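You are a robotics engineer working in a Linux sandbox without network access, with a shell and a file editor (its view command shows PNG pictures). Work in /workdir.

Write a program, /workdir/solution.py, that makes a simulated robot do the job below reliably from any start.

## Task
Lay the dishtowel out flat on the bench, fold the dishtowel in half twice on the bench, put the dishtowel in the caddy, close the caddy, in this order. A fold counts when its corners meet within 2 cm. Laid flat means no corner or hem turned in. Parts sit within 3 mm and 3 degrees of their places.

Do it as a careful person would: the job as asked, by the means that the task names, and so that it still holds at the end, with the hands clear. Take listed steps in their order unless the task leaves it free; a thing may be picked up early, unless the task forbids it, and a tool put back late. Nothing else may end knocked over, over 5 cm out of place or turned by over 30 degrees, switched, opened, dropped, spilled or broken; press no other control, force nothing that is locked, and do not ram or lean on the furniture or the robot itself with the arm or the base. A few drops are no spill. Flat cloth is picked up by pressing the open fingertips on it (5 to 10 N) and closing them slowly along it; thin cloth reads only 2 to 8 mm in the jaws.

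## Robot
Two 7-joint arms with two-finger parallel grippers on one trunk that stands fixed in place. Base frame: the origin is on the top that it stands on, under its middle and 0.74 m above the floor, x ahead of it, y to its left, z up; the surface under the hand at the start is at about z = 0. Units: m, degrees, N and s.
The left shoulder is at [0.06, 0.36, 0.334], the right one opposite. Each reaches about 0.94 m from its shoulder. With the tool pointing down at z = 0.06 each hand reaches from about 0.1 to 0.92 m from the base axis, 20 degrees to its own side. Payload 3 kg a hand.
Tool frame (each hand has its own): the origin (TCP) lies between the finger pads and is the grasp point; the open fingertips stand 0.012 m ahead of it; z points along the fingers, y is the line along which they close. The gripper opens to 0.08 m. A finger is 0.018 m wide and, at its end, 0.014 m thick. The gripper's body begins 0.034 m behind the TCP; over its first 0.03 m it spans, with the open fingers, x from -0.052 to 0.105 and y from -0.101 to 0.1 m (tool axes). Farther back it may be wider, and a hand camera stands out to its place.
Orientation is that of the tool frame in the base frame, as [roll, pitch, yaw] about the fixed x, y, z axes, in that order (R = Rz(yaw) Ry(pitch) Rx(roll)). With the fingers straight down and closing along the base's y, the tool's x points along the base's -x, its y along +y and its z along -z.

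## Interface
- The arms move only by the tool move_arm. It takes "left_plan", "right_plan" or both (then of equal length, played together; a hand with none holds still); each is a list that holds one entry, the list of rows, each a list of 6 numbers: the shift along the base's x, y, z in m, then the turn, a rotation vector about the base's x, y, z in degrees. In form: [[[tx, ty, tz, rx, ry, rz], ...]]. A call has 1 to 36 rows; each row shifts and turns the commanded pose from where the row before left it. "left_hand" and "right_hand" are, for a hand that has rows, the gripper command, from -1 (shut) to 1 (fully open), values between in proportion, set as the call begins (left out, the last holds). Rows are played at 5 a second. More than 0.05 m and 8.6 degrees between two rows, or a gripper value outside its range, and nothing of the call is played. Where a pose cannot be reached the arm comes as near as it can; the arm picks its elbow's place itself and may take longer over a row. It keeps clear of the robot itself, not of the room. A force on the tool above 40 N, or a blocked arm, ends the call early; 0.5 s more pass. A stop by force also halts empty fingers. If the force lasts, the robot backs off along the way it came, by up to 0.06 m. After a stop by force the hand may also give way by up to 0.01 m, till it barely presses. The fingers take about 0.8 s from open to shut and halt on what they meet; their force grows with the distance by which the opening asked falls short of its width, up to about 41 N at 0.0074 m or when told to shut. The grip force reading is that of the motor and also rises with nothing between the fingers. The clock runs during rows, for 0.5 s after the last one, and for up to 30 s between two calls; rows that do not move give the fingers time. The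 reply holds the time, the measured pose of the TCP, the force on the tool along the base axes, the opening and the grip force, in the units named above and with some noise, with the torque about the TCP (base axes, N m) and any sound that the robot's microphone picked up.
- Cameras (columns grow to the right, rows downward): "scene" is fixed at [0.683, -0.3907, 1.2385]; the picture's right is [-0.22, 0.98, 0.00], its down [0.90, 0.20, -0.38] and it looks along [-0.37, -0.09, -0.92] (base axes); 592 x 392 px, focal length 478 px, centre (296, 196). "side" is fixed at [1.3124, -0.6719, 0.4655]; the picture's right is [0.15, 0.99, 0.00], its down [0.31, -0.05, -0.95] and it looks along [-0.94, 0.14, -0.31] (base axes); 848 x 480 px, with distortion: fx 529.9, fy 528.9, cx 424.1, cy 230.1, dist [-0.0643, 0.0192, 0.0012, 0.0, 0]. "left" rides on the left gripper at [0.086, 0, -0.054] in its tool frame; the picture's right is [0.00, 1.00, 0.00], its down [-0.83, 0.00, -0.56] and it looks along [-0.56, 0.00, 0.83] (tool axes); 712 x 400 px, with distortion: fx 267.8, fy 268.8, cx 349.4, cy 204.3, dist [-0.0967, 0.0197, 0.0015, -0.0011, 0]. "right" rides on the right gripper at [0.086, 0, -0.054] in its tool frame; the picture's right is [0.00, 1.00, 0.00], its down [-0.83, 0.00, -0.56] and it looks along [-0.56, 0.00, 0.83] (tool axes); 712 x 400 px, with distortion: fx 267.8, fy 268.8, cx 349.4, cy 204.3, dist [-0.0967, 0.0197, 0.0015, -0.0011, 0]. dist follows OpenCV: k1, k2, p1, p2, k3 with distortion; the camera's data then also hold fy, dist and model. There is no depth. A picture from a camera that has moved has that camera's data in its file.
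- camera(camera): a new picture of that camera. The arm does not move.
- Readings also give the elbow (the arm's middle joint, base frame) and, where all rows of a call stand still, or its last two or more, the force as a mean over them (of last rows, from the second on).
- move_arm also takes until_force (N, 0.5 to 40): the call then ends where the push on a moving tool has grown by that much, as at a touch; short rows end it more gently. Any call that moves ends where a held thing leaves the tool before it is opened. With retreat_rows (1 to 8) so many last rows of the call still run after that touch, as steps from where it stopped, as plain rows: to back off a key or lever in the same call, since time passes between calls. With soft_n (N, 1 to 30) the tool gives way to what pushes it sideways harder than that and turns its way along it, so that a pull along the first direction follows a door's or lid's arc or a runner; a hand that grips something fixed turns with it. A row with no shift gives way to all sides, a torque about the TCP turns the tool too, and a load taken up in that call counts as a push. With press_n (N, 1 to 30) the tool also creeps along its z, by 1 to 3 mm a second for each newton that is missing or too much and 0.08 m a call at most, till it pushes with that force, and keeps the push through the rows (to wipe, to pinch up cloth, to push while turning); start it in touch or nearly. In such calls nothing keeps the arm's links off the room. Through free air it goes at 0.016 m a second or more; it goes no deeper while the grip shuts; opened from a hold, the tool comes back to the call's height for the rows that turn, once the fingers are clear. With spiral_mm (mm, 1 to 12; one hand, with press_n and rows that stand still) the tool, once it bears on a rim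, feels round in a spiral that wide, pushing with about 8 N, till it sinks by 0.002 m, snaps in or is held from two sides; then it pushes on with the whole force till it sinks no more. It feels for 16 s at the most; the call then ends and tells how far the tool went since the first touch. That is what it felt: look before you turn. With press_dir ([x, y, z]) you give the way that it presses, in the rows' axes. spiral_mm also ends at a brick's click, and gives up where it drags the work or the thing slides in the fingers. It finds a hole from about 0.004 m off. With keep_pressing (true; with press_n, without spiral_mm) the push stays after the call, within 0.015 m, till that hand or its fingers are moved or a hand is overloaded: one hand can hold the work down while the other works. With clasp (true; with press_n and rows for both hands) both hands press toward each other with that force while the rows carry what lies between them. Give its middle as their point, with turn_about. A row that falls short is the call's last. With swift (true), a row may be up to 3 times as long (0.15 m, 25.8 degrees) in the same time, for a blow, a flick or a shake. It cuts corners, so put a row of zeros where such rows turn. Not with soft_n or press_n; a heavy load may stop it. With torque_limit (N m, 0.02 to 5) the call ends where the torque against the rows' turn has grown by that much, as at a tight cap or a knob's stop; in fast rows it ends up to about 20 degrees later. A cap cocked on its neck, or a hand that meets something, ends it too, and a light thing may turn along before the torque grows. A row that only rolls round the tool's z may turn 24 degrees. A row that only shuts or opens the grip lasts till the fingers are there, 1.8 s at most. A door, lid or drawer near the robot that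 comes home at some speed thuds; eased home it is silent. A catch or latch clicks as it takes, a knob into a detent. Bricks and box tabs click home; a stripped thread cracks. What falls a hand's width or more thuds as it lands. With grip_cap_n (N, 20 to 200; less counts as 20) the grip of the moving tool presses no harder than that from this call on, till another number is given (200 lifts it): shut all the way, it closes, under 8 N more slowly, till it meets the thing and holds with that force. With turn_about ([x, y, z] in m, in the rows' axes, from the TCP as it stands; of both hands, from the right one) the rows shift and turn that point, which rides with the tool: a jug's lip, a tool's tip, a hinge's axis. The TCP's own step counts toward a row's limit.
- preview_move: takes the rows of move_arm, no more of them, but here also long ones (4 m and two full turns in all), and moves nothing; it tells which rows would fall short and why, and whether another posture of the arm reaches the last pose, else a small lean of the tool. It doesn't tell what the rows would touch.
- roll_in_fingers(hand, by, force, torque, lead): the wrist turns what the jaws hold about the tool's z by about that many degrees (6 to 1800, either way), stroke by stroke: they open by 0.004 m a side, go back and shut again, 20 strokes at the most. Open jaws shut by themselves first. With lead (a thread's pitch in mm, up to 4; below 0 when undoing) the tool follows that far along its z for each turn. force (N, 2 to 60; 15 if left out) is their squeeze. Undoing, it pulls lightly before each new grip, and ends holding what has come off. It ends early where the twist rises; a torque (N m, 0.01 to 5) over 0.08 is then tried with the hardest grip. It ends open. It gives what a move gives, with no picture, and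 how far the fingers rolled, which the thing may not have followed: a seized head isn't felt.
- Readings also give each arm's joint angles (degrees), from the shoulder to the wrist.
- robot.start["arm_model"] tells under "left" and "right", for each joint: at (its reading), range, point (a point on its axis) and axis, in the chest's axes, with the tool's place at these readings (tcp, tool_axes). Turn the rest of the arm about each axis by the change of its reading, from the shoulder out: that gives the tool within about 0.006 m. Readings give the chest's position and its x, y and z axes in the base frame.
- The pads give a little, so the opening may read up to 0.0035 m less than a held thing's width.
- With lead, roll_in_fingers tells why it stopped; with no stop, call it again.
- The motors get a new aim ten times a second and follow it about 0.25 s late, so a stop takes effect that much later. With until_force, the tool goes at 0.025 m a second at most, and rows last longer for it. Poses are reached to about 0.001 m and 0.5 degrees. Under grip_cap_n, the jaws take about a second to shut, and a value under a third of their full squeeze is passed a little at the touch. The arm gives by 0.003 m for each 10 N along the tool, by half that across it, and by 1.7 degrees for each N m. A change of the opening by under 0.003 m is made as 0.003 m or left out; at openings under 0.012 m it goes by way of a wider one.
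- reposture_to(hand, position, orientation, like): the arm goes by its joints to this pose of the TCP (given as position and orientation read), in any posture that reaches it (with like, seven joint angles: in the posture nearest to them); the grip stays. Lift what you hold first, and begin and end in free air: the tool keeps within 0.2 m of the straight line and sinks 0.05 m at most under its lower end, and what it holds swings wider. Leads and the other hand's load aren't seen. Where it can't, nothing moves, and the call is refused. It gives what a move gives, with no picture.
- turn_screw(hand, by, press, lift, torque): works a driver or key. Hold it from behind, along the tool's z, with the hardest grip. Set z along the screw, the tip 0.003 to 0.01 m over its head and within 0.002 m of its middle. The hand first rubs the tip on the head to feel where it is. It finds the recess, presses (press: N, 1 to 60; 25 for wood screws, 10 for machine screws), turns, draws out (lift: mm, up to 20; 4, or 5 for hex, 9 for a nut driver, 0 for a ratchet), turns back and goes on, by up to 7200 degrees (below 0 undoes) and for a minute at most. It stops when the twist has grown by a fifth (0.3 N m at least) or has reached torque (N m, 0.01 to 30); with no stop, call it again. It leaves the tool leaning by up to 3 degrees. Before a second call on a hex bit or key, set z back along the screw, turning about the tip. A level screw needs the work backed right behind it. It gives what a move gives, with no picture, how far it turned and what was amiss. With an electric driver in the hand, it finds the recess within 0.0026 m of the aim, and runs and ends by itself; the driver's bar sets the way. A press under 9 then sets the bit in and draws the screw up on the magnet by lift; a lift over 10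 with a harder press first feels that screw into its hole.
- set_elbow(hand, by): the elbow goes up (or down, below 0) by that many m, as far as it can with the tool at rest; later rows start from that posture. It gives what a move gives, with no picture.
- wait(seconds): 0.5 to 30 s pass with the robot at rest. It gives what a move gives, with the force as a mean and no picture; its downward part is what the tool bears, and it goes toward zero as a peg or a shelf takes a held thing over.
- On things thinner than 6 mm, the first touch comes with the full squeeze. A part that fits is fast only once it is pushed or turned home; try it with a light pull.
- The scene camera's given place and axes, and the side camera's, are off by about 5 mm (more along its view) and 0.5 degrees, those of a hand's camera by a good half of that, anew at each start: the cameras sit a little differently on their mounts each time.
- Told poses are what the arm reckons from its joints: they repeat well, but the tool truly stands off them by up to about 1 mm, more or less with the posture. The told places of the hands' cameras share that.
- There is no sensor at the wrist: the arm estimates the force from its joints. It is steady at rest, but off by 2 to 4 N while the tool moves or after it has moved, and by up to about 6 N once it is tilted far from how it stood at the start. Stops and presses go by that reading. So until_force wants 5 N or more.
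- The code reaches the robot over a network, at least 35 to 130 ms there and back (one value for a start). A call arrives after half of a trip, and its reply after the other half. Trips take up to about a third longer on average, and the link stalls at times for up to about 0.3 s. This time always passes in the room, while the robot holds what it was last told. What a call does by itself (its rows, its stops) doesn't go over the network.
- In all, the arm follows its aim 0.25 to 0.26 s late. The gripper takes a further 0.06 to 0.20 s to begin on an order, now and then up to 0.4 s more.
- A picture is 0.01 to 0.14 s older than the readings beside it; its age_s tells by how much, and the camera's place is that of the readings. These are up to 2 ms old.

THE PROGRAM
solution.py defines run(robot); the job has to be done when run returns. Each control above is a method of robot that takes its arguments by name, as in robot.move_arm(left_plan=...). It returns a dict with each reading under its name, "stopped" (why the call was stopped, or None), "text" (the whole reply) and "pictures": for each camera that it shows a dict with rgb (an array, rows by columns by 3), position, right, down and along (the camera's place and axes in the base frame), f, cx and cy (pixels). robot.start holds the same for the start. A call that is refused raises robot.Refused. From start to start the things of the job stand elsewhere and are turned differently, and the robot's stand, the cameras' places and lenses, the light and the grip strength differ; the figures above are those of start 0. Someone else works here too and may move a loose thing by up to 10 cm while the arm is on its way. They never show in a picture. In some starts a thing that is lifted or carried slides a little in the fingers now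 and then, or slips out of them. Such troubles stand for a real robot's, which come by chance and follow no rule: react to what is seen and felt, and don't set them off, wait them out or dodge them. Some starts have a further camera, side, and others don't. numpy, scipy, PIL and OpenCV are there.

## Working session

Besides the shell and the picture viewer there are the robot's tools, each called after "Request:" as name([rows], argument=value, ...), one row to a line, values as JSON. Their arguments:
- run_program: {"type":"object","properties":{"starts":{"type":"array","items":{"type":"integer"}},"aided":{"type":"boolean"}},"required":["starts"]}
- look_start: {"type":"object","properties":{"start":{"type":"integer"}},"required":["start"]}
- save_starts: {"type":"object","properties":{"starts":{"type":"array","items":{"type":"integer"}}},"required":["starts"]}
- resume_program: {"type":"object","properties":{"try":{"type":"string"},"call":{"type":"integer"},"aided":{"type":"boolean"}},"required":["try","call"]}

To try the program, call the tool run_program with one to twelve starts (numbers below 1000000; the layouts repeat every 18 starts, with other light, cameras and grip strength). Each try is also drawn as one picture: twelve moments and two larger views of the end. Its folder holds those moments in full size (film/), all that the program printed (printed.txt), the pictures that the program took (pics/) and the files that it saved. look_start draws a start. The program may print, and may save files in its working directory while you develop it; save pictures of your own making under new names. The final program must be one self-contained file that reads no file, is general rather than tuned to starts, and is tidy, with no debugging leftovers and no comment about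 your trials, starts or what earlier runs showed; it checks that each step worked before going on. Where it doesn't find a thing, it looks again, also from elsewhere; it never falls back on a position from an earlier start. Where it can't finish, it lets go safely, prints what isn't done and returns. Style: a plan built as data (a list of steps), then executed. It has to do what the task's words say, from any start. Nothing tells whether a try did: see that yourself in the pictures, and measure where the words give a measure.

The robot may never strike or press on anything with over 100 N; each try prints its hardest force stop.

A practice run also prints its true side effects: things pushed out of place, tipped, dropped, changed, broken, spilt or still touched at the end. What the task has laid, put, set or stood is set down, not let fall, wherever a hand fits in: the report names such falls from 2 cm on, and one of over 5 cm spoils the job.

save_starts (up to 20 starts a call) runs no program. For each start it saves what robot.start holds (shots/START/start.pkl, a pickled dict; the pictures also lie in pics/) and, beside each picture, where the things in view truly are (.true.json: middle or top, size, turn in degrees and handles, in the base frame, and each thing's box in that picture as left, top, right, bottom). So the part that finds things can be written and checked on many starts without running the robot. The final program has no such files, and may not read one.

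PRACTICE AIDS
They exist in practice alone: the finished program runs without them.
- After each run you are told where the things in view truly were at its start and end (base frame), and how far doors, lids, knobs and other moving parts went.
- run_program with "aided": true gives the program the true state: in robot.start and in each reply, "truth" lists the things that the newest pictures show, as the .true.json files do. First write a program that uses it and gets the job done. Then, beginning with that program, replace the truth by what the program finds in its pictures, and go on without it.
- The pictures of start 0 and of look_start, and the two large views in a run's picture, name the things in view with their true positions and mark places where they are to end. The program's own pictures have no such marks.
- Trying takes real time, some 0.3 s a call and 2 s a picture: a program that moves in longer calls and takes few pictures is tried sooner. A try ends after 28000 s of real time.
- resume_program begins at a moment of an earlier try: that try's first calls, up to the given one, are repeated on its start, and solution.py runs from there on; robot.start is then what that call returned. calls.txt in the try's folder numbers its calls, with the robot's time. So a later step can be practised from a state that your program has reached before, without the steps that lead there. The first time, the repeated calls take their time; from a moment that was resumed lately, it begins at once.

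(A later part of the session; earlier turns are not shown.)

```bash
cd /workdir && sed -n 1,520p src/c_job.py
```

```text
# ---------------------------------------------------------------- the job

# The towel is worked on with its length along y, where both hands reach its ends.
WORK = np.array([0.38, -0.44])
HANG = at((0.41, -0.225), 0.55)
LEFT_END = -0.235
FREE_Y = -0.70
LID_ASIDE = Box(np.array([0.40, -0.81]), 0.0)
CADDY_IN_LINE = Box(np.array([0.39, 0.06]), -90.0)
PARKED = {"left": at((0.48, 0.40), 0.30, -40), "right": at((0.42, -0.55), 0.30)}
LOOKOUTS = [(0.35, -0.40), (0.10, -0.75), (0.35, 0.0), (0.35, -0.75), (0.25, -0.20), (0.35, 0.20)]
HANDLE_HEIGHT = 0.029
LID_SEAT = 0.047
CLOSED_HEIGHTS = (0.0, 0.059)
CADDY_FLOOR = 0.004
RIM = BOX_HEIGHTS["caddy"][1]
PRESS = 9.0
CORNERS_MEET = 0.02

# Ways (x, z) of two hands that lay down what hangs between them; True: towards the robot.
DIAGONAL_WAYS = {True: [(0.47, 0.31), (0.51, 0.27), (0.48, 0.19), (0.40, 0.10), (0.285, 0.045)],
                 False: [(0.32, 0.31), (0.27, 0.27), (0.31, 0.19), (0.38, 0.10), (0.50, 0.045)]}
HEM_WAYS = {True: [(0.48, 0.33), (0.53, 0.31), (0.52, 0.26), (0.45, 0.19), (0.34, 0.09), (0.275, 0.035)],
            False: [(0.32, 0.33), (0.275, 0.30), (0.28, 0.25), (0.34, 0.18), (0.44, 0.08), (0.495, 0.035)]}
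# A towel that is already spread may end with its pinched corners over the bench's edge, where they drop open.
EDGE_WAY = HEM_WAYS[False][:-1] + [(0.545, 0.035)]
BACK_HEM = 0.226
# The doubled towel is drawn back over the bench's edge, which straightens both of its layers.
CREASE_WAY = [(0.45, 0.10), (0.52, 0.18), (0.59, 0.18), (0.59, 0.10), (0.52, 0.085), (0.42, 0.06), (0.345, 0.035)]
# The way (along the caddy from its middle, z) of the hand that draws the folded towel into it.
STOW_WAY = [(-0.35, 0.05), (-0.23, 0.105), (-0.09, 0.105), (-0.02, 0.085), (0.04, 0.06), (0.075, 0.045), (0.082, 0.034)]


class Job:
    def __init__(self, robot):
        self.arms = Arms(robot)
        self.mounts = {hand: np.zeros(6) for hand in HANDS}
        self.casts = {}
        self.boxes = {}
        self.towel_spot = None
        self.caddy_home = None
        self.wall = -0.96
        self.most_spread = CORNERS_MEET - 0.002

    # ------------------------------------------------------------ looking

    def picture(self, hand):
        picture = self.arms.call("camera", camera=hand)["pictures"][hand]
        if hand not in self.casts:
            self.casts[hand] = colour_cast(picture)
        return View(picture, self.mounts[hand], self.casts[hand])

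    def look(self, spot, z=0.30, yaw=0.0):
        xy = np.clip(spot + 0.04 * heading(yaw), [0.0, self.wall + 0.12], [0.52, 0.15])
        self.arms.travel({"right": within_reach("right", at(xy, z, yaw, -22))})
        return self.picture("right")

    def park(self, hand):
        if apart(self.arms.position(hand), PARKED[hand].p) > 0.02:
            self.arms.travel({hand: PARKED[hand]})

    def find_box(self, kind):
        """Looks down on the caddy or its lid, and elsewhere until all of it is in view."""
        self.park("left")
        known = self.boxes.get(kind)
        spots = ([known.centre] if known else []) + [np.array(spot) for spot in LOOKOUTS]
        for count in range(14):
            if not spots:
                break
            spot = spots.pop(0)
            for shape in self.look(spot, 0.30 + 0.03 * (count % 2)).teal_shapes():
                fits = {name: shape.fit(heights) for name, heights in BOX_HEIGHTS.items()}
                name = min(fits, key=lambda name: fits[name][1])
                box, error = fits[name]
                log('  shape', name, shape.whole, box.centre, box.yaw, {k: round(v[1] * 1000, 1) for k, v in fits.items()})  # dev
                if shape.whole and error < 0.006:
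                    self.boxes[name] = Box(box.centre, near(box.yaw, -45, 180))
                    self.wall = min(self.wall, box_corners(box)[:, 1].min())
                    if name == kind and apart(box.centre, spot) < 0.04:
                        log_box(kind, box)  # dev
                        return self.boxes[kind]
                    if name == kind:
                        spots.insert(0, box.centre)
                elif (shape.rough.centre[0] < BENCH_FRONT and apart(shape.rough.centre, spot) > 0.03 and count < 6
                      and all(apart(shape.rough.centre, seen.centre) > 0.15 for seen in self.boxes.values())):
                    spots.insert(0, shape.rough.centre)
        raise Trouble(f"the {kind} is not to be found")

    def find_towel(self, z=CLOTH):
        self.park("left")
        spots = ([] if self.towel_spot is None else [self.towel_spot]) + [np.array(spot) for spot in LOOKOUTS]
        for spot in spots:
            for again in range(3):
                towel = Outline(self.look(spot, 0.31), z)
                if not towel.area:
                    break
                self.towel_spot = towel.oblong()[0]
                if again == 2 or (towel.whole() and apart(self.towel_spot, spot) < 0.07):
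                    self.wall = min(self.wall, towel.ring[:, 1].min() + 0.02)
                    log('TOWEL', towel.area / TOWEL.prod(), *towel.oblong(), np.round([k.flaw for k in towel.corners()[:5]], 1))  # dev
                    return towel
                spot = self.towel_spot
        raise Trouble("the towel is not to be found")

    # ------------------------------------------------------------ cloth in the hands

    def free(self, hand, pose):
        """Whether the hand reaches a pose near the bench, clear of the walls and of the caddy."""
        points, caddy = hand_points(pose), self.boxes["caddy"]
        low = points[points[:, 2] < RIM + 0.004]
        fingers = outside_box(pose.p[:2] + np.outer([-0.035, 0.035], heading(pose.yaw + 90)), caddy)
        return (reachable(hand, pose) and reachable(hand, lifted(pose, 0.11))
                and points[:, 1].min() > self.wall and points[:, 0].min() > -0.2
                and (outside_box(low, caddy) > 0.004).all() and abs(fingers.sum()) > 0.03 and (abs(fingers) > 0.015).all())

    def corner_grip(self, hand, corner, either_way=False):
        """A free pose in which the fingers gather a corner along its middle line, or None."""
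        spot, side = corner.tip + 0.05 * corner.inward, 1 if hand == "right" else -1
        for twist in (0, 18, -18, 35, -35):
            for lean in (0, -20, 20, -35):
                for sign in (side, -side)[:1 + either_way]:
                    yaw = near(bearing(corner.inward) - 90 * sign + twist, easy_yaw(hand, spot))
                    pose = at(spot, FINGERTIP + CLOTH, yaw, lean, 2 * sign)
                    if self.free(hand, pose):
                        return pose
        return None

    def any_grip(self, towel, corners):
        """A grip at the first of these corners that allows one, else anywhere on the towel."""
        for corner in corners:
            pose = self.corner_grip("right", corner, either_way=True)
            if pose:
                return pose
        for spot in towel.points[np.argsort(-towel.depth[towel.mask])[::150]]:
            for yaw in (0, 90, -90, 45, -45):
                for lean in (0, -20):
                    if self.free("right", at(spot, 0.027, yaw, lean)):
                        return at(spot, 0.027, yaw, lean)
        raise Trouble("the towel is out of reach")

    def touch(self, poses, gap, rumpled=0.0):
        """Presses the open fingertips on the cloth. Onto rumpled cloth they feel their way from that much higher."""
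        arms = self.arms
        if not all(poses.values()):
            raise Trouble("there is no room for the hand at the towel")
        log('PINCH', {h: np.r_[q.p, q[1:]].round(3).tolist() for h, q in poses.items()})  # dev
        arms.travel({hand: lifted(pose, 0.11) for hand, pose in poses.items()}, gap)
        arms.move({hand: lifted(pose, pose.p[2] + max(rumpled, 0.012)) for hand, pose in poses.items()})
        if rumpled:
            arms.move({hand: lifted(pose, pose.p[2] - 0.003) for hand, pose in poses.items()}, step=0.004, feel=5)
        else:
            arms.move(poses)
        for _ in range(4):
            arms.rest(poses, 4 if rumpled else 5, press_n=PRESS)
            if all(arms.push(hand) > PRESS - 2 for hand in poses):
                return

    def pinch(self, poses, gap=0.06, rumpled=0.0):
        """Shuts the fingers along the cloth and tells if all hands have some. If not, they open again."""
        self.touch(poses, gap, rumpled)
        self.arms.rest(poses, gap=0.0)
        if all(self.arms.gap(hand) > 0.0025 for hand in poses):
            return True
        log('NOTE miss')  # dev
        self.arms.rest(poses, gap=gap)
        return False

    def check_hold(self, hands):
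        for hand in hands:
            if not self.arms.holds(hand):
                raise Trouble(f"the {hand} hand holds nothing")

    def carry(self, ways, **options):
        touched = self.arms.move(ways, **options)
        self.check_hold(ways)
        return touched

    def release(self, hands, z=0.028):
        self.arms.move({hand: lifted(self.arms.pose(hand), z) for hand in hands})
        self.arms.rest(hands, gap=0.06)
        self.arms.rise(hands)

    def let_go(self):
        """Sets down whatever the hands hold, well on the bench, and lifts them."""
        arms = self.arms
        poses = {hand: arms.pose(hand) for hand in HANDS if arms.holds(hand)}
        with suppress(Trouble):
            if any(pose.p[2] > 0.12 or pose.p[0] > 0.5 for pose in poses.values()):
                arms.move({hand: at((HANG.p[0], np.clip(pose.p[1], -0.62, -0.25)), 0.12, pose.yaw)
                           for hand, pose in poses.items()}, swing=True)
            if poses:
                arms.move({hand: lifted(arms.pose(hand), 0.028) for hand in poses}, step=0.005, feel=5)
        for hand in HANDS:
            with suppress(Trouble):
                if arms.gap(hand) < 0.03:
                    arms.rest([hand], gap=0.04)
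                arms.rise([hand])

    # ------------------------------------------------------------ laying the towel flat

    def hang_and_trail(self):
        """Lets the towel hang from the right hand and lays it down with its lowest point to the left."""
        pose, (x, y, z) = self.arms.pose("right"), HANG.p
        self.carry({"right": [lifted(pose, 0.2), at((x, np.clip(pose.p[1], -0.55, y)), 0.34), HANG]}, swing=True)
        self.arms.travel({"left": at((x, 0.15), 0.19, -90, 48)}, gap=0.08)
        length = float(np.clip(z + 0.01 - self.picture("left").lowest_cloth(HANG.p), 0.2, 0.49))
        log('HANG', length, z - min(c[2] for c in true()['own_corners']) if true() else 0)  # dev
        self.towel_spot = WORK
        self.carry({"right": [at((x, y + 0.02), length + 0.025), at((x, y - 0.45 * length), 0.58 * length),
                              at((x, y - 0.02 - length), 0.10)]})
        self.arms.raise_elbows(["right"])
        return length

    def outline(self, view, z=CLOTH):
        towel = Outline(view, z)
        if not towel.area:
            raise Trouble("the towel is not in view")
        return towel

    def take_tip(self):
        """The left hand takes the far end of what the right hand has laid down, unless another layer covers it."""
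        for _ in range(3):
            self.arms.travel({"left": at((HANG.p[0], LEFT_END + 0.01), 0.24, -80, -10)})
            towel = self.outline(self.picture("left"))
            tip = towel.farthest(self.arms.position("right"))
            tip = next((corner for corner in towel.corners() if corner.flaw < 4 and apart(corner.tip, tip.tip) < 0.03), tip)
            log('TIP', tip.tip, tip.flaw + 100 * towel.is_covered(tip), bearing(tip.inward), apart(tip.tip, self.arms.position('right')))  # dev
            pose = self.corner_grip("left", tip)
            if towel.is_covered(tip) or not pose:
                return False
            if self.pinch({"left": pose}, rumpled=0.025):
                return True
        return False

    def take_diagonal(self, towel):
        """Gets opposite corners into the hands: the lowest point of a hanging towel is a corner."""
        corners = towel.corners()
        for _ in range(6):
            caught = self.pinch({"right": self.any_grip(towel, corners)}, rumpled=0.055)
            if caught and self.hang_and_trail() > 0.427 and self.take_tip():
                return
            last = self.arms.position("right")
            if caught:
                self.release(["right"], 0.04)
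            towel = self.find_towel()
            corners = sorted(towel.corners(), key=lambda corner: corner.flaw - 20 * apart(corner.tip, last))
        raise Trouble("no corner of the towel came to hand")

    def stretch_and_lay(self, way, slack, yaws):
        """Draws the towel taut between the hands, takes both along a way and returns how far apart they are."""
        arms, x, z = self.arms, 0.42, way[0][1]

        def poses(x, z, span):
            return {"left": at((x, LEFT_END), z, yaws[0], 10 * (x > 0.54)), "right": at((x, LEFT_END - span), z, yaws[1], -18)}

        self.carry({hand: [lifted(arms.pose(hand), 0.07), poses(x, 0.2, slack)[hand], poses(x, z, slack)[hand]]
                    for hand in HANDS}, swing=True)
        arms.raise_elbows(HANDS)
        if not self.carry({"right": poses(x, z, slack + 0.17)["right"]}, step=0.01, feel=5):
            raise Trouble("the towel did not come taut")
        span = arms.position("left")[1] - arms.position("right")[1] - 0.008
        log('SPAN', span)  # dev
        self.towel_spot = WORK
        self.carry({hand: [poses(x, z, span)[hand] for x, z in way] for hand in HANDS}, step=0.04)
        return span

    def long_hem_corner(self, towel, held, span):
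        """The corner that a long hem, lying on top, joins to the held one, or None."""
        for corner in towel.corners():
            hem = max(corner.sides, key=lambda side: side @ (held - corner.tip))
            if corner.flaw < 6: log('  cand', corner.tip, 'flaw %.1f dist %.2f off %.3f seen %.2f aim %.2f' % (corner.flaw, apart(corner.tip, held) / span, corner.tip[0] - held[0], towel.hem_in_view(corner.tip, hem), hem @ unit(held - corner.tip)))  # dev
            if (corner.flaw < 4 and 0.66 < apart(corner.tip, held) / span < 1.05 and abs(corner.tip[0] - held[0]) > 0.1
                    and hem @ unit(held - corner.tip) > 0.93 and towel.hem_in_view(corner.tip, hem) > 0.7
                    and self.corner_grip("right", corner)):
                return corner
        return None

    def lay_by_long_hem(self, towel):
        """Lays the towel down by a diagonal, which shows a long hem, and then by that hem."""
        arms = self.arms
        self.take_diagonal(towel)
        for backward in (True, False, True):
            slack = min(apart(arms.position("left"), arms.position("right")) - 0.04, 0.36)
            span = self.stretch_and_lay(DIAGONAL_WAYS[backward], slack, (0, 0))
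            if span < 0.355:
                break
            self.release(["right"], 0.032)
            for _ in range(3):
                towel, held = self.outline(self.look(WORK + [0.01, -0.04])), arms.position("left")[:2]
                corner = self.long_hem_corner(towel, held, span)
                if self.pinch({"right": self.corner_grip("right", corner or towel.farthest(held))}, rumpled=0.025):
                    break
            self.check_hold(HANDS)
            if corner:
                log('LAY', 'forward' if backward else 'backward', 'first')  # dev
                self.lay_by_hem(not backward)
                return
        self.release(HANDS, 0.035)

    def open_hem(self, towel):
        """The corners of a long hem that both hands can take, the front one first, or None."""
        corners = sorted((corner for corner in towel.corners() if corner.flaw < 4), key=lambda corner: -corner.tip[0])
        for left in corners:
            for right in corners:
                hem = left.tip - right.tip
                if (towel.area > 0.65 * TOWEL.prod() and abs(np.linalg.norm(hem) - TOWEL[0]) < 0.015 and hem[1] > 0.33
                        and self.corner_grip("left", left) and self.corner_grip("right", right)):
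                    return {"left": left, "right": right}
        return None

    def draw_back(self, hem):
        """Slides the spread towel wholly onto the bench, with the fingertips near its back hem."""
        def poses(left, along):
            inside = left + 0.045 * heading(bearing(along) - 90)
            return {"left": at(inside - 0.045 * along, 0.018, bearing(along) - 260),
                    "right": at(inside - (TOWEL[0] - 0.045) * along, 0.02, bearing(along) - 90, -15)}

        self.touch(poses(hem["left"].tip, unit(hem["left"].tip - hem["right"].tip)), 0.03)
        goals = poses(np.array([BACK_HEM, LEFT_END]), heading(90))
        self.arms.move({hand: lifted(goals[hand], self.arms.position(hand)[2]) for hand in HANDS}, step=0.01,
                       press_n=PRESS - 2, press_dir=[0, 0, -1])
        self.arms.rise(HANDS)

    def lay_again(self, towel, hem):
        for hand in ("right", "left"):
            self.pinch({hand: self.corner_grip(hand, hem[hand])}, rumpled=0.015)
            self.check_hold([hand])
        backward = towel.centre[0] > (hem["left"].tip[0] + hem["right"].tip[0]) / 2
        log('LAY', 'backward' if backward else 'forward', 'again')  # dev
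        self.lay_by_hem(backward, towel.area > 0.9 * TOWEL.prod())

    def lay_by_hem(self, backward, over_edge=False):
        slack = min(apart(self.arms.position("left"), self.arms.position("right")) - 0.02, 0.27)
        way = EDGE_WAY if over_edge and not backward else HEM_WAYS[bool(backward)]
        self.stretch_and_lay(way, slack, (0, -30) if backward else (-15, 15))
        self.release(HANDS)

    def lay_flat(self):
        for _ in range(9):
            towel = self.find_towel()
            log_corners('flat?')  # dev
            if self.crease_grips(towel):
                return
            hem = self.open_hem(towel)
            if not hem:
                self.lay_by_long_hem(towel)
            elif towel.overhangs(hem["left"].tip, hem["right"].tip):
                log('LAY draw first')  # dev
                self.draw_back(hem)
            else:
                self.lay_again(towel, hem)
        raise Trouble("the towel does not lie flat")

    # ------------------------------------------------------------ folding

    def crease_grips(self, towel):
        """Grips at the middles of the short hems; None unless the towel lies flat and handy."""
        centre, along = towel.oblong()[:2]
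        if not towel.is_flat() or along[1] < 0.9:
            return None
        front, grips = heading(bearing(along) - 90), {}
        for hand, sign, shift in (("left", 1, 0.002), ("right", -1, 0.0035)):
            middle = (towel.end(sign * along, front) + towel.end(sign * along, -front)) / 2
            poses = (at(middle - sign * 0.03 * along + shift * front, FINGERTIP + 1.5 * CLOTH,
                        bearing(along) - 176, lean) for lean in (0, -10))
            grips[hand] = next((pose for pose in poses if self.free(hand, pose)), None)
        return grips if all(grips.values()) else None

    def fold_lengthwise(self):
        """Lifts the towel by its middle line, so that it hangs double, and lays it down so."""
        grips = self.crease_grips(self.find_towel())
        if not grips:
            raise Spoilt("the towel no longer lies flat")
        self.pinch(grips)
        self.check_hold(HANDS)
        span, left_y = apart(grips["left"].p, grips["right"].p), LEFT_END - 0.015
        self.carry({"left": [at((x, left_y), z, -90, 15 * (x > BENCH_FRONT)) for x, z in CREASE_WAY],
                    "right": [at((x, left_y - span), z, -90) for x, z in CREASE_WAY]}, step=0.03)
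        self.release(HANDS)
        self.towel_spot = WORK + [0.01, 0.0]

    def find_folded(self, folds, floor=0.0):
        """The folded towel, after a close look at the places where its corners have to meet."""
        z = floor + 2 ** folds * CLOTH
        towel = self.find_towel(z)
        log_corners('folded %d' % (2 ** folds + (floor > 0))); log_spread(2 ** folds + (floor > 0))  # dev
        along, length, width = towel.oblong()[1:]
        front = heading(bearing(along) - 90)
        if np.abs([length, width] - TOWEL / [folds, 2]).max() > 0.035 or along[1] < 0.9 or not towel.is_smooth(0.026):
            raise Spoilt("the towel is not folded as it should be")
        for outward in (along, -along)[folds - 1:]:
            view = self.look(towel.end(outward, front) + [0.01, 0.0], 0.11)
            spread = self.outline(view, z).corner_spread(outward, front)
            log('CLOSE', 2 ** folds + (floor > 0), '~%.0f' % (spread * 1000))  # dev
            if spread > self.most_spread:
                self.most_spread = min(self.most_spread + 0.001, CORNERS_MEET)
                raise Spoilt("the corners of the folded towel do not meet")
        return towel

    def fold_across(self):
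        """Carries the strip's left end over onto its right end."""
        strip = self.find_folded(1)
        along = strip.oblong()[1]
        yaw = bearing(along) - 90
        front, gap = heading(yaw), 0.055
        inset = TOWEL[1] / 4 * front
        self.pinch({"right": at(strip.end(along, front) - inset - (gap / 2 - 0.003) * along, 0.02, yaw, 0, -6)}, gap)
        self.check_hold(["right"])
        middle = strip.end(-along, front) - inset + (TOWEL[0] / 2 + 0.017) * along
        self.carry({"right": [at(middle + 0.09 * along, 0.08, yaw), at(middle, 0.166, yaw)]}, step=0.03)
        end = self.outline(self.picture("right"), 2 * CLOTH).end(-along, front) - inset - 0.005 * front
        log('END', end + inset)  # dev
        goal = end + (gap - 0.01) * along
        self.carry({"right": [at(end + 0.125 * along, 0.09, yaw, 0, 8), at(goal, 0.042, yaw, 0, 12)]}, step=0.03)
        log('GOAL', goal)  # dev
        self.arms.rest(["right"], gap=0.05)
        self.arms.move({"right": [at(goal - 0.023 * along, 0.06, yaw), at(goal - 0.043 * along, 0.11, yaw)]})
        self.towel_spot = end + TOWEL[0] / 4 * along

    # ------------------------------------------------------------ caddy and lid

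    def take(self, hand, pose, gap, width):
        """Comes down on a rigid part that should read about this width in the jaws."""
        self.arms.travel({hand: lifted(pose, 0.12)}, gap)
        self.arms.move({hand: lifted(pose, pose.p[2] + 0.028)})
        if self.arms.move({hand: pose}, step=0.005, feel=6):
            raise Trouble("something is in the way of the fingers")
        self.arms.rest([hand], gap=0.0)
        if not width[0] < self.arms.gap(hand) < width[1]:
            raise Trouble("the fingers missed their hold")

    def slide_caddy(self, goal, tolerance):
        """Slides the caddy along the bench by a long wall, aiming off by as much as the last slide missed."""
        def hold(box):
            return at(box.centre + (BOX[1] / 2 - 0.0015) * heading(box.yaw + 90), 0.048, box.yaw, -10)

        aim = goal
        for count in range(7):
            caddy = self.find_box("caddy")
            miss, turn = goal.centre - caddy.centre, near(goal.yaw - caddy.yaw, 0, 180)
            if np.linalg.norm(miss) < tolerance + 0.0006 * max(count - 2, 0) and abs(turn) < 2:
                return caddy
            if count and np.linalg.norm(miss) < 0.008:
                aim = Box(aim.centre + 0.5 * miss, aim.yaw + 0.5 * turn)
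            self.park("right")
            self.take("left", hold(caddy), 0.03, (0.0012, 0.008))
            shares = np.linspace(0, 1, 2 + int(abs(aim.yaw - caddy.yaw) / 7))[1:]
            self.carry({"left": [hold(Box(caddy.centre + t * (aim.centre - caddy.centre),
                                          caddy.yaw + t * (aim.yaw - caddy.yaw))) for t in shares]}, step=0.025)
            self.arms.rest(["left"], gap=0.03)
            self.boxes["caddy"] = goal
        raise Trouble("the caddy does not stay where it is put")

    def take_lid(self, lid, level=0.0):
        """Takes the lid by its handle. Returns a function that gives the hand's pose for a place of the lid."""
        self.take("right", at(lid.centre, level + HANDLE_HEIGHT, lid.yaw), 0.05, (0.01, 0.022))
        grip = self.arms.pose("right")
        ahead = (grip.p[:2] - lid.centre) @ heading(lid.yaw)
        return lambda centre, z, yaw: at(centre + ahead * heading(yaw), grip.p[2] - level + z, yaw)

    def lower_lid(self, pose, reserve=0.004):
        """Lowers the lid until it rests. Returns how far above the pose that is."""
        self.carry({"right": lifted(pose, pose.p[2] - reserve)}, step=0.002, feel=6)
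        return self.arms.position("right")[2] - pose.p[2]

    def leave_lid(self):
        self.arms.rest(["right"], gap=0.05)
        self.arms.rise(["right"], 0.14)

    def put_lid_aside(self, holding, way):
        """Carries the lid along a way, turns it where it has room, and sets it down."""
        spot = LID_ASIDE.centre
        self.carry({"right": way + [holding(way[-1].p[:2], 0.008, 0.0), holding(spot, 0.008, 0.0)]}, step=0.025)
        self.lower_lid(holding(spot, 0.0, 0.0), 0.012)
        self.leave_lid()
        self.boxes["lid"] = LID_ASIDE

    def survey(self):
        """Finds the caddy and its lid, and from several views how the right camera sits."""
        caddy = self.find_box("caddy")
        shapes = []
        for z, yaw in ((0.29, 0), (0.24, 90), (0.34, 170)):
            shapes += [shape for shape in self.look(caddy.centre, z, yaw).teal_shapes()
                       if apart(shape.rough.centre, caddy.centre) < 0.03]
        if len(shapes) < 3:
            raise Trouble("the caddy has not kept its place")
        self.mounts["right"] = camera_mount(shapes, caddy, BOX_HEIGHTS["caddy"])
        log('MOUNT', self.mounts['right'] * 1000, [round(s.fit(BOX_HEIGHTS['caddy'])[1] * 1000, 2) for s in shapes])  # dev
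        self.caddy_home = self.find_box("caddy")

    def make_room(self):
        self.slide_caddy(CADDY_IN_LINE, 0.012)
        for _ in range(3):
            lid = self.find_box("lid")
            if box_corners(lid)[:, 1].max() < FREE_Y:
                return
            holding, clearing = self.take_lid(lid), np.array([LID_ASIDE.centre[0], max(lid.centre[1], -0.76)])
            self.put_lid_aside(holding, [holding(lid.centre, 0.008, lid.yaw), holding(clearing, 0.008, lid.yaw)])
        raise Trouble("the lid is in the way")

    def lies_in(self, towel, caddy):
        return outside_box(towel.ring, caddy).max() < 0

    def stow(self):
        """Draws the folded towel by its fold into the caddy, which stands in line with it."""
        caddy = self.slide_caddy(CADDY_IN_LINE, 0.012)
        packet = self.find_folded(2)
        if self.lies_in(packet, caddy):
            return
        if outside_box(packet.ring, caddy).min() < 0.12:
            raise Spoilt("the towel lies too near the caddy")
        centre, along = packet.oblong()[:2]
        front, gap = heading(bearing(along) - 90), 0.06
        spine = centre + ((packet.end(along, front) - centre) @ along) * along
        self.pinch({"right": at(spine - (gap / 2 - 0.003) * along, 0.025, bearing(front), 0, -12)}, gap)
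        self.check_hold(["right"])
        self.carry({"right": [at(caddy.centre - shift * heading(caddy.yaw), z, caddy.yaw + 90, 0,
                                 -12 * min(1, (z - 0.02) / 0.06)) for shift, z in STOW_WAY]}, step=0.02)
        self.arms.rest(["right"], gap=0.04)
        self.towel_spot = caddy.centre
```

```bash
cd /workdir && sed -n 520,620p src/c_job.py; cat src/b_vision.py
```

```text
        self.towel_spot = caddy.centre
        if not self.lies_in(self.find_folded(2, CADDY_FLOOR), self.find_box("caddy")):
            raise Spoilt("the towel does not lie inside the caddy")

    def is_closed(self):
        """Whether the lid hides the towel and lies level in its seat, with no part of the caddy showing beside it."""
        caddy = self.caddy_home
        view = self.look(caddy.centre + [0.02, 0.0], 0.27)
        for shape in view.teal_shapes():
            if apart(shape.rough.centre, caddy.centre) < 0.03 and not Outline(view, RIM).area:
                misfit = shape.misfit(shape.fit(CLOSED_HEIGHTS)[0], CLOSED_HEIGHTS)
                log('LID off', np.percentile(misfit, [10, 50, 90]) * 1000, true('caddy lid')['foot_top_z'] if true('caddy lid') else '')  # dev
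                return np.percentile(misfit, 90) < 0.0018
        return False

    def seat_lid(self, holding, caddy):
        """Lowers the lid onto the caddy at places a little apart, until it sinks into its seat."""
        for shift in [np.zeros(2)] + [0.0018 * heading(angle) for angle in (0, 180, 90, 270, 45, 225, 135, 315)]:
            self.carry({"right": [holding(caddy.centre + shift, RIM + z, caddy.yaw) for z in (0.012, 0.005)]})
            height = self.lower_lid(holding(caddy.centre + shift, LID_SEAT, caddy.yaw))
            log('LID height', height * 1000)  # dev
            if not 0.002 < height < 0.0095:
                return abs(height) < 0.002
        return False

    def close_caddy(self):
        """Slides the caddy home and sets the lid on it; a lid that finds no seat goes back onto the bench."""
        if self.is_closed():
            return
        caddy, lid = self.slide_caddy(self.caddy_home, 0.0016), self.find_box("lid")
        log_spread(6)  # dev
        holding, yaw, above = self.take_lid(lid), caddy.yaw, RIM + 0.018
        beside = np.array([LID_ASIDE.centre[0], box_corners(caddy)[:, 1].min() - 0.14])
        self.carry({"right": [holding(lid.centre, 0.012, lid.yaw), holding(beside, 0.012, yaw), holding(beside, above, yaw),
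                              holding(caddy.centre, above, yaw)]}, step=0.03)
        if self.seat_lid(holding, caddy):
            self.leave_lid()
            if self.is_closed():
                log_spread(9)  # dev
                return
            holding = self.take_lid(caddy, LID_SEAT + 0.003)
        self.put_lid_aside(holding, [holding(caddy.centre, above, yaw), holding(beside, above, yaw)])
        raise Trouble("the lid does not go into its seat")

    def withdraw(self):
        for hand in HANDS:
            self.park(hand)


# ---------------------------------------------------------------- the plan

Step = namedtuple("Step", "what action")

PLAN = [
    Step("find the caddy", Job.survey),
    Step("make room on the bench", Job.make_room),
    Step("lay the towel flat", Job.lay_flat),
    Step("fold the towel once", Job.fold_lengthwise),
    Step("fold the towel again", Job.fold_across),
    Step("put the towel in the caddy", Job.stow),
    Step("put the caddy back and close it", Job.close_caddy),
    Step("take the hands away", Job.withdraw),
]
FRESH_START = 1
MOST_SETBACKS = 20


def run(robot):
    robot = Spy(robot)  # dev
    job, index, setbacks = Job(robot), 0, 0
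    while index < len(PLAN):
        try:
            log('STEP', PLAN[index].what)  # dev
            PLAN[index].action(job)
            index += 1
        except Trouble as trouble:
            log('TROUBLE', type(trouble).__name__, trouble)  # dev
            job.let_go()
            setbacks += 1
            if isinstance(trouble, Spoilt):
                index = FRESH_START
            if setbacks > MOST_SETBACKS:
                print(f"Stopped: {trouble}. Not done: {', '.join(step.what for step in PLAN[index:])}.")
                return
        except Enough: return  # dev
# ---------------------------------------------------------------- pictures

def colour_cast(picture):
    """The tint of a camera, from a picture that is mostly bench and wall."""
    rgb = cv2.GaussianBlur(np.asarray(picture["rgb"], np.float32), (0, 0), 2)[::4, ::4].reshape(-1, 3) + 1
    tints = rgb / rgb.mean(1, keepdims=True)
    tints = tints[(rgb.max(1) < 245) & (rgb.mean(1) > np.percentile(rgb.mean(1), 25))]
    cast = np.median(tints, 0)
    for _ in range(3):
        distance = np.linalg.norm(tints - cast, axis=1)
        cast = tints[distance <= np.percentile(distance, 40)].mean(0)
    return cast


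class View:
    """A picture with its camera. mount is the camera's shift (m) and turn (rad) on its holder, cast its tint."""

    def __init__(self, picture, mount, cast):
        self.rgb = cv2.GaussianBlur(np.asarray(picture["rgb"] / cast, np.float32), (0, 0), 0.7)
        self.told = np.array(picture["position"]), np.array([picture["right"], picture["down"], picture["along"]])
        self.matrix = np.array([[picture["f"], 0, picture["cx"]],
                                [0, picture.get("fy", picture["f"]), picture["cy"]], [0, 0, 1]], float)
        self.dist = np.array(picture.get("dist", [0] * 5), float)
        self.remount(mount)

    def remount(self, mount):
        self.origin = self.told[0] + mount[:3] @ self.told[1]
        self.axes = Rotation.from_rotvec(np.array(mount[3:])).as_matrix() @ self.told[1]

    def project(self, points):
        q = (np.asarray(points, float) - self.origin) @ self.axes.T
        depth = np.maximum(q[..., 2], 1e-6)
        x, y = q[..., 0] / depth, q[..., 1] / depth
        k1, k2, p1, p2, k3 = self.dist
        r = np.minimum(x * x + y * y, 5.0)
        s = 1 + r * (k1 + r * (k2 + r * k3))
        u = x * s + 2 * p1 * x * y + p2 * (r + 2 * x * x)
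        v = y * s + p1 * (r + 2 * y * y) + 2 * p2 * x * y
        return np.stack([u, v], -1) * self.matrix.diagonal()[:2] + self.matrix[:2, 2] - 0.5

    def sights(self, pixels):
        """The lines of sight through pixels, in the camera's axes."""
        flat = np.asarray(pixels, float).reshape(-1, 1, 2) + 0.5
        flat = cv2.undistortPointsIter(flat, self.matrix, self.dist, None, None, (3, 30, 1e-9)).reshape(-1, 2)
        return np.c_[flat, np.ones(len(flat))]

    def on_level(self, sights, z):
        d = sights @ self.axes
        return self.origin[:2] + d[:, :2] * ((z - self.origin[2]) / np.minimum(d[:, 2:], -1e-3))

    def in_the_clear(self, pixels):
        """Which pixels lie away from the picture's border and from the hand's own fingers."""
        u, v = np.asarray(pixels, float).T
        right, down = ((np.c_[u, v] - self.matrix[:2, 2]) / self.matrix[0, 0]).T
        fingers = (down > 0.29) & (np.abs(right) < 0.35 + 0.9 * down)
        return (u > 3) & (v > 3) & (u < self.rgb.shape[1] - 4) & (v < self.rgb.shape[0] - 4) & ~fingers

    def yellow(self):
        r, g, b = np.moveaxis(self.rgb, -1, 0)
        return (np.minimum(r, g) - b) / (np.maximum(r, g) + 8)

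    def light(self):
        return np.log(self.rgb[..., :2].mean(2) + 4)

    def teal_shapes(self):
        """For each teal thing, the lines of sight that graze it."""
        r, g, b = np.moveaxis(self.rgb, -1, 0)
        teal = np.minimum(g, b) - r
        labels, count = ndimage.label(teal > 0.22 * (np.maximum(g, b) + 8))
        edge = cv2.resize(teal - 0.5 * ndimage.grey_dilation(teal, 5), None, fx=3, fy=3, interpolation=cv2.INTER_CUBIC)
        covered = ndimage.binary_dilation(self.yellow() > 0.25, iterations=2)
        shapes = []
        for label in np.nonzero(np.bincount(labels.ravel())[1:] > 1200)[0] + 1:
            blob = np.kron(labels == label, np.ones((3, 3), np.uint8))
            inner, outer = (change(blob, np.ones((11, 11))) > 0 for change in (cv2.erode, cv2.dilate))
            mask = (inner | (outer & (edge > 0))).astype(np.uint8)
            ring = max(cv2.findContours(mask, cv2.RETR_EXTERNAL, cv2.CHAIN_APPROX_NONE)[0], key=len)[::6, 0]
            pixels = (ring - 1) / 3
            clear = self.in_the_clear(pixels)
            usable = clear & ~covered[ring[:, 1] // 3, ring[:, 0] // 3]
            if usable.sum() > 20:
                shapes.append(Shape(self, self.sights(pixels), usable, clear.mean() > 0.93))
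        return shapes

    def top_edge(self, start, inward, along, z):
        """How far inward from start the top layer of cloth begins. Each layer is a step up in brightness."""
        depths = np.arange(-0.015, 0.06, 0.0005)
        grid = start + depths[:, None, None] * inward + np.arange(0, 0.025, 0.0005)[:, None] * along
        pixels = self.project(np.dstack([grid, np.full(grid.shape[:2], z)])).astype(np.float32)
        light, yellow = (cv2.remap(image, pixels, None, cv2.INTER_LINEAR) for image in (self.light(), self.yellow()))
        rim = int(np.median(np.argmax(yellow > 0.55 * np.median(yellow[-40:]), axis=0)))
        steps = ndimage.gaussian_filter1d(light.mean(1), 2.5, order=1)
        peaks = np.nonzero((steps == ndimage.maximum_filter1d(steps, 7)) & (steps > 0.015))[0]
        return depths[max([rim, *peaks])]

    def lowest_cloth(self, xy):
        """The height of the lowest point of the towel, which hangs over xy."""
        yellow = self.yellow()
        pixels = np.argwhere(ndimage.binary_propagation(yellow > 0.45, mask=yellow > 0.22))[:, ::-1]
        if len(pixels) > 200:
            d = self.sights(pixels) @ self.axes
            points = self.origin + d * (xy[1] - self.origin[1]) / d[:, 1:2]
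            heights = np.sort(points[np.abs(points[:, 0] - xy[0]) < 0.12, 2])
            if len(heights) > 200:
                return heights[3]
        raise Trouble("the hanging towel is not in view")

    def from_above(self, image, low, high, z, cell):
        x, y = np.meshgrid(np.arange(low[0], high[0], cell), np.arange(low[1], high[1], cell), indexing="ij")
        pixels = self.project(np.stack([x, y, np.full_like(x, z)], -1)).astype(np.float32)
        return cv2.remap(image, pixels[..., 0], pixels[..., 1], cv2.INTER_LINEAR)


class Shape:
    """The silhouette of the caddy or of its lid."""

    def __init__(self, view, sights, usable, whole):
        self.view, self.sights, self.whole = view, sights[usable], whole
        centre, size, angle = cv2.minAreaRect(view.on_level(sights, 0.03).astype(np.float32))
        self.rough = Box(np.array(centre), angle + (0 if size[0] > size[1] else 90))

    def misfit(self, box, heights):
        return np.min([outside_box(self.view.on_level(self.sights, z), box) for z in np.linspace(*heights, 4)], 0)

    def fit(self, heights):
        """The best place for a box that spans these heights, and how far the silhouette is off it."""
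        best = optimize.least_squares(lambda v: self.misfit(Box(v[:2], v[2]), heights),
                                      np.r_[self.rough.centre, self.rough.yaw], loss="soft_l1", f_scale=0.001,
                                      x_scale=[0.001, 0.001, 0.5])
        return Box(best.x[:2], near(best.x[2], 0, 180)), float(np.percentile(np.abs(best.fun), 70))


def camera_mount(shapes, box, heights):
    """How a hand camera sits on its holder, from its views of one box."""
    scale = np.array([0.003] * 3 + [0.005] * 3 + [0.001, 0.001, 0.5, 0.0005])

    def misfit(v):
        mount, place = (v * scale)[:6], (v * scale)[6:]
        for shape in shapes:
            shape.view.remount(mount)
        moved = Box(box.centre + place[:2], box.yaw + place[2])
        return np.concatenate([(shape.misfit(moved, heights) - place[3]) / 0.001 for shape in shapes]
                              + [v[:6], v[9:]])

    return (optimize.least_squares(misfit, np.zeros(10), loss="soft_l1").x * scale)[:6]


Corner = namedtuple("Corner", "tip inward flaw sides")


class Outline:
    """The towel's silhouette, taken as lying at height z."""

    CELL = 0.001

    def __init__(self, view, z=CLOTH):
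        self.view, self.z, self.area = view, z, 0.0
        yellow = view.yellow()
        pixels = np.argwhere(yellow > 0.38)[::7]
        if len(pixels) < 40:
            return
        spots = view.on_level(view.sights(pixels[:, ::-1]), z)
        on_bench = (spots[:, 0] < BENCH_FRONT) & (np.linalg.norm(spots - view.origin[:2], axis=1) < 0.7)
        if on_bench.sum() < 40:
            return
        level = 0.55 * np.median(yellow[tuple(pixels[on_bench].T)])
        self.low = spots[on_bench].min(0) - 0.03
        self.high = np.minimum(spots[on_bench].max(0) + 0.03, [BENCH_FRONT + 0.05, np.inf])
        top = view.from_above(yellow, self.low, self.high, z, self.CELL)
        labels, count = ndimage.label(top > level)
        sizes = np.bincount(labels[top > max(level, 0.38)], minlength=count + 1)
        if sizes.max() < 1000:
            return
        self.mask = ndimage.binary_fill_holes(labels == sizes.argmax())
        self.points = self.low + np.argwhere(self.mask) * self.CELL
        self.area, self.centre = len(self.points) * self.CELL ** 2, self.points.mean(0)
        self.depth = ndimage.distance_transform_edt(np.pad(self.mask, 1))[1:-1, 1:-1] * self.CELL
        ring = max(cv2.findContours(self.mask.astype(np.uint8), cv2.RETR_EXTERNAL, cv2.CHAIN_APPROX_NONE)[0], key=len)
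        ring = ndimage.gaussian_filter1d(ring[:, 0, ::-1].astype(float), 1.0, axis=0, mode="wrap")
        if cv2.contourArea(ring.astype(np.float32), True) < 0:
            ring = ring[::-1]
        ring = np.r_[ring, ring[:1]]
        run = np.r_[0, np.cumsum(np.linalg.norm(np.diff(ring, axis=0), axis=1))]
        ring = np.stack([np.interp(np.arange(int(run[-1])), run, ring[:, i]) for i in (0, 1)], 1)
        self.ring = self.low + ring * self.CELL

    def sample(self, image, points):
        return ndimage.map_coordinates(image, np.moveaxis((points - self.low) / self.CELL, -1, 0), order=1)

    def corner_at(self, i):
        """The corner at this point of the ring. Its flaw is small where two straight hems meet squarely."""
        count, sides = len(self.ring), []
        for sign in (-1, 1):
            part = self.ring[(i + sign * np.arange(6, 45)) % count]
            middle = part.mean(0)
            way = np.linalg.svd(part - middle, full_matrices=False)[2][0]
            way *= np.sign(way @ (part[-1] - part[0]))
            sides.append((middle, way, np.abs((part - middle) @ [way[1], -way[0]]).max()))
        (m, u, crooked_u), (k, v, crooked_v) = sides
        angle = (bearing(u) - bearing(v)) % 360
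        tip, blunt = self.ring[i], 0.02
        if 20 < angle < 160:
            crossing = m + u * np.linalg.solve(np.c_[u, -v], k - m)[0]
            blunt = np.linalg.norm(self.ring[(i + np.arange(-8, 9)) % count] - crossing, axis=1).min()
            tip = crossing if blunt < 0.005 else tip
        flaw = abs(angle - 90) / 10 + blunt / 0.002 + max(crooked_u, crooked_v) / 0.001
        inward = unit(self.points[np.linalg.norm(self.points - tip, axis=1) < 0.06].mean(0) - tip)
        return Corner(tip, inward, flaw, (u, v))

    def corners(self):
        bend = 0
        for span in (10, 25):
            u, v = np.roll(self.ring, span, 0) - self.ring, np.roll(self.ring, -span, 0) - self.ring
            bend = bend + np.degrees(np.arctan2(u[:, 1], u[:, 0]) - np.arctan2(v[:, 1], v[:, 0])) % 360 / 2
        peaks = np.nonzero((bend == ndimage.minimum_filter1d(bend, 31, mode="wrap")) & (bend < 145))[0]
        corners = (self.corner_at(i) for i in peaks if self.ring[i, 0] < BENCH_FRONT)
        return sorted(corners, key=lambda corner: corner.flaw)

    def farthest(self, point):
        return self.corner_at(int(np.linalg.norm(self.ring - point[:2], axis=1).argmax()))

    def seams(self):
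        """How much darker than the cloth around it each spot is: hems and folds show as dark lines."""
        light = self.view.from_above(self.view.light(), self.low, self.high, self.z, self.CELL)
        weight = (self.depth > 0.003).astype(np.float32)
        fine, broad = (cv2.GaussianBlur(light * weight, (0, 0), s) / (cv2.GaussianBlur(weight, (0, 0), s) + 1e-6)
                       for s in (1.3, 7))
        return (broad - fine) * weight

    def hem_in_view(self, tip, way, length=0.24):
        """The share of a hem that nothing covers, followed from its corner."""
        seams = self.seams()
        seams[self.mask & (self.depth <= 0.003)] = 1
        along, across = np.arange(0, length, 0.004), np.arange(-0.04, 0.0401, 0.001)
        strip = tip + along[:, None, None] * way + across[:, None] * np.array([-way[1], way[0]])
        best = np.where(np.abs(across) < 0.004, 0.0, -np.inf)
        for row in np.clip(self.sample(seams, strip) / 0.04, 0, 1):
            best = np.maximum(best, ndimage.maximum_filter1d(best, 3) - 0.2) + row
        return best.max() / len(along)

    def oblong(self):
        """The smallest rectangle round it: middle, direction of its length (towards +y), length and width."""
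        centre, size, angle = cv2.minAreaRect(self.ring.astype(np.float32))
        return np.array(centre), heading(near(angle + (0 if size[0] > size[1] else 90), 90, 180)), max(size), min(size)

    def end(self, way, side):
        """The corner of a strip where its end towards way meets its edge towards side."""
        along, across = self.ring @ way, self.ring @ side
        last = along > np.percentile(along, 98) - 0.05
        middle = (across[last].min() + across[last].max()) / 2
        reach = np.median(along[last & (np.abs(across - middle) < 0.045)])
        return reach * way + np.median(across[(np.abs(along - reach + 0.03) < 0.02) & (across > middle)]) * side

    def tip(self, way):
        return self.ring[np.argmax(self.ring @ way)]

    def corner_spread(self, way, side):
        """How far apart the corners of the layers lie, where the end towards way meets the edge towards side."""
        tips = self.tip(way + 0.6 * side), self.tip(side + 0.6 * way)
        outermost = (tips[0] @ way) * way + (tips[1] @ side) * side
        top = (outermost - self.view.top_edge(outermost - 0.012 * side, -way, -side, self.z) * way
               - self.view.top_edge(outermost - 0.025 * way, -side, -way, self.z) * side)
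        return max(apart(*tips), *(apart(top, tip) for tip in (*tips, outermost)))

    def whole(self):
        return self.view.in_the_clear(self.view.project(np.c_[self.ring, np.full(len(self.ring), self.z)])).all()

    def is_covered(self, corner):
        """Whether the edge of another layer runs across a corner."""
        line = corner.tip + np.arange(0.015, 0.075, 0.001)[:, None] * corner.inward
        seams, aside = self.seams(), 0.006 * heading(bearing(corner.inward) + 90)
        return np.median([self.sample(seams, line + k * aside).max() for k in (-1, 0, 1)]) > 0.1

    def overhangs(self, left, right):
        """Whether it lies spread from these two corners to the bench's edge and hangs over it."""
        depth = BENCH_FRONT - (left[0] + right[0]) / 2
        front = self.points[abs(self.points[:, 0] - BENCH_FRONT + 0.01) < 0.003]
        return (0.2 < depth < TOWEL[1] + 0.005 and self.area > 0.97 * TOWEL[0] * depth
                and len(front) > 0 and np.ptp(front[:, 1]) > TOWEL[0] - 0.02)

    def is_flat(self):
        """Whether it shows its full size, out to all four corners, and lies wholly on the bench."""
        yaw = bearing(self.oblong()[1])
        tips = np.array([self.tip(heading(yaw + turn)) for turn in (45, 135, 225, 315)])
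        sides = np.linalg.norm(tips - np.roll(tips, -1, 0), axis=1)
        return (self.area > TOWEL.prod() and (sides > np.tile(TOWEL - [0.008, 0.006], 2)).all()
                and self.is_smooth(0.006) and self.ring[:, 0].max() < BENCH_FRONT)

    def is_smooth(self, margin):
        """Whether no edge or ruck shows farther than this inside the silhouette."""
        return self.seams()[self.depth > margin].max(initial=0) < 0.12
```

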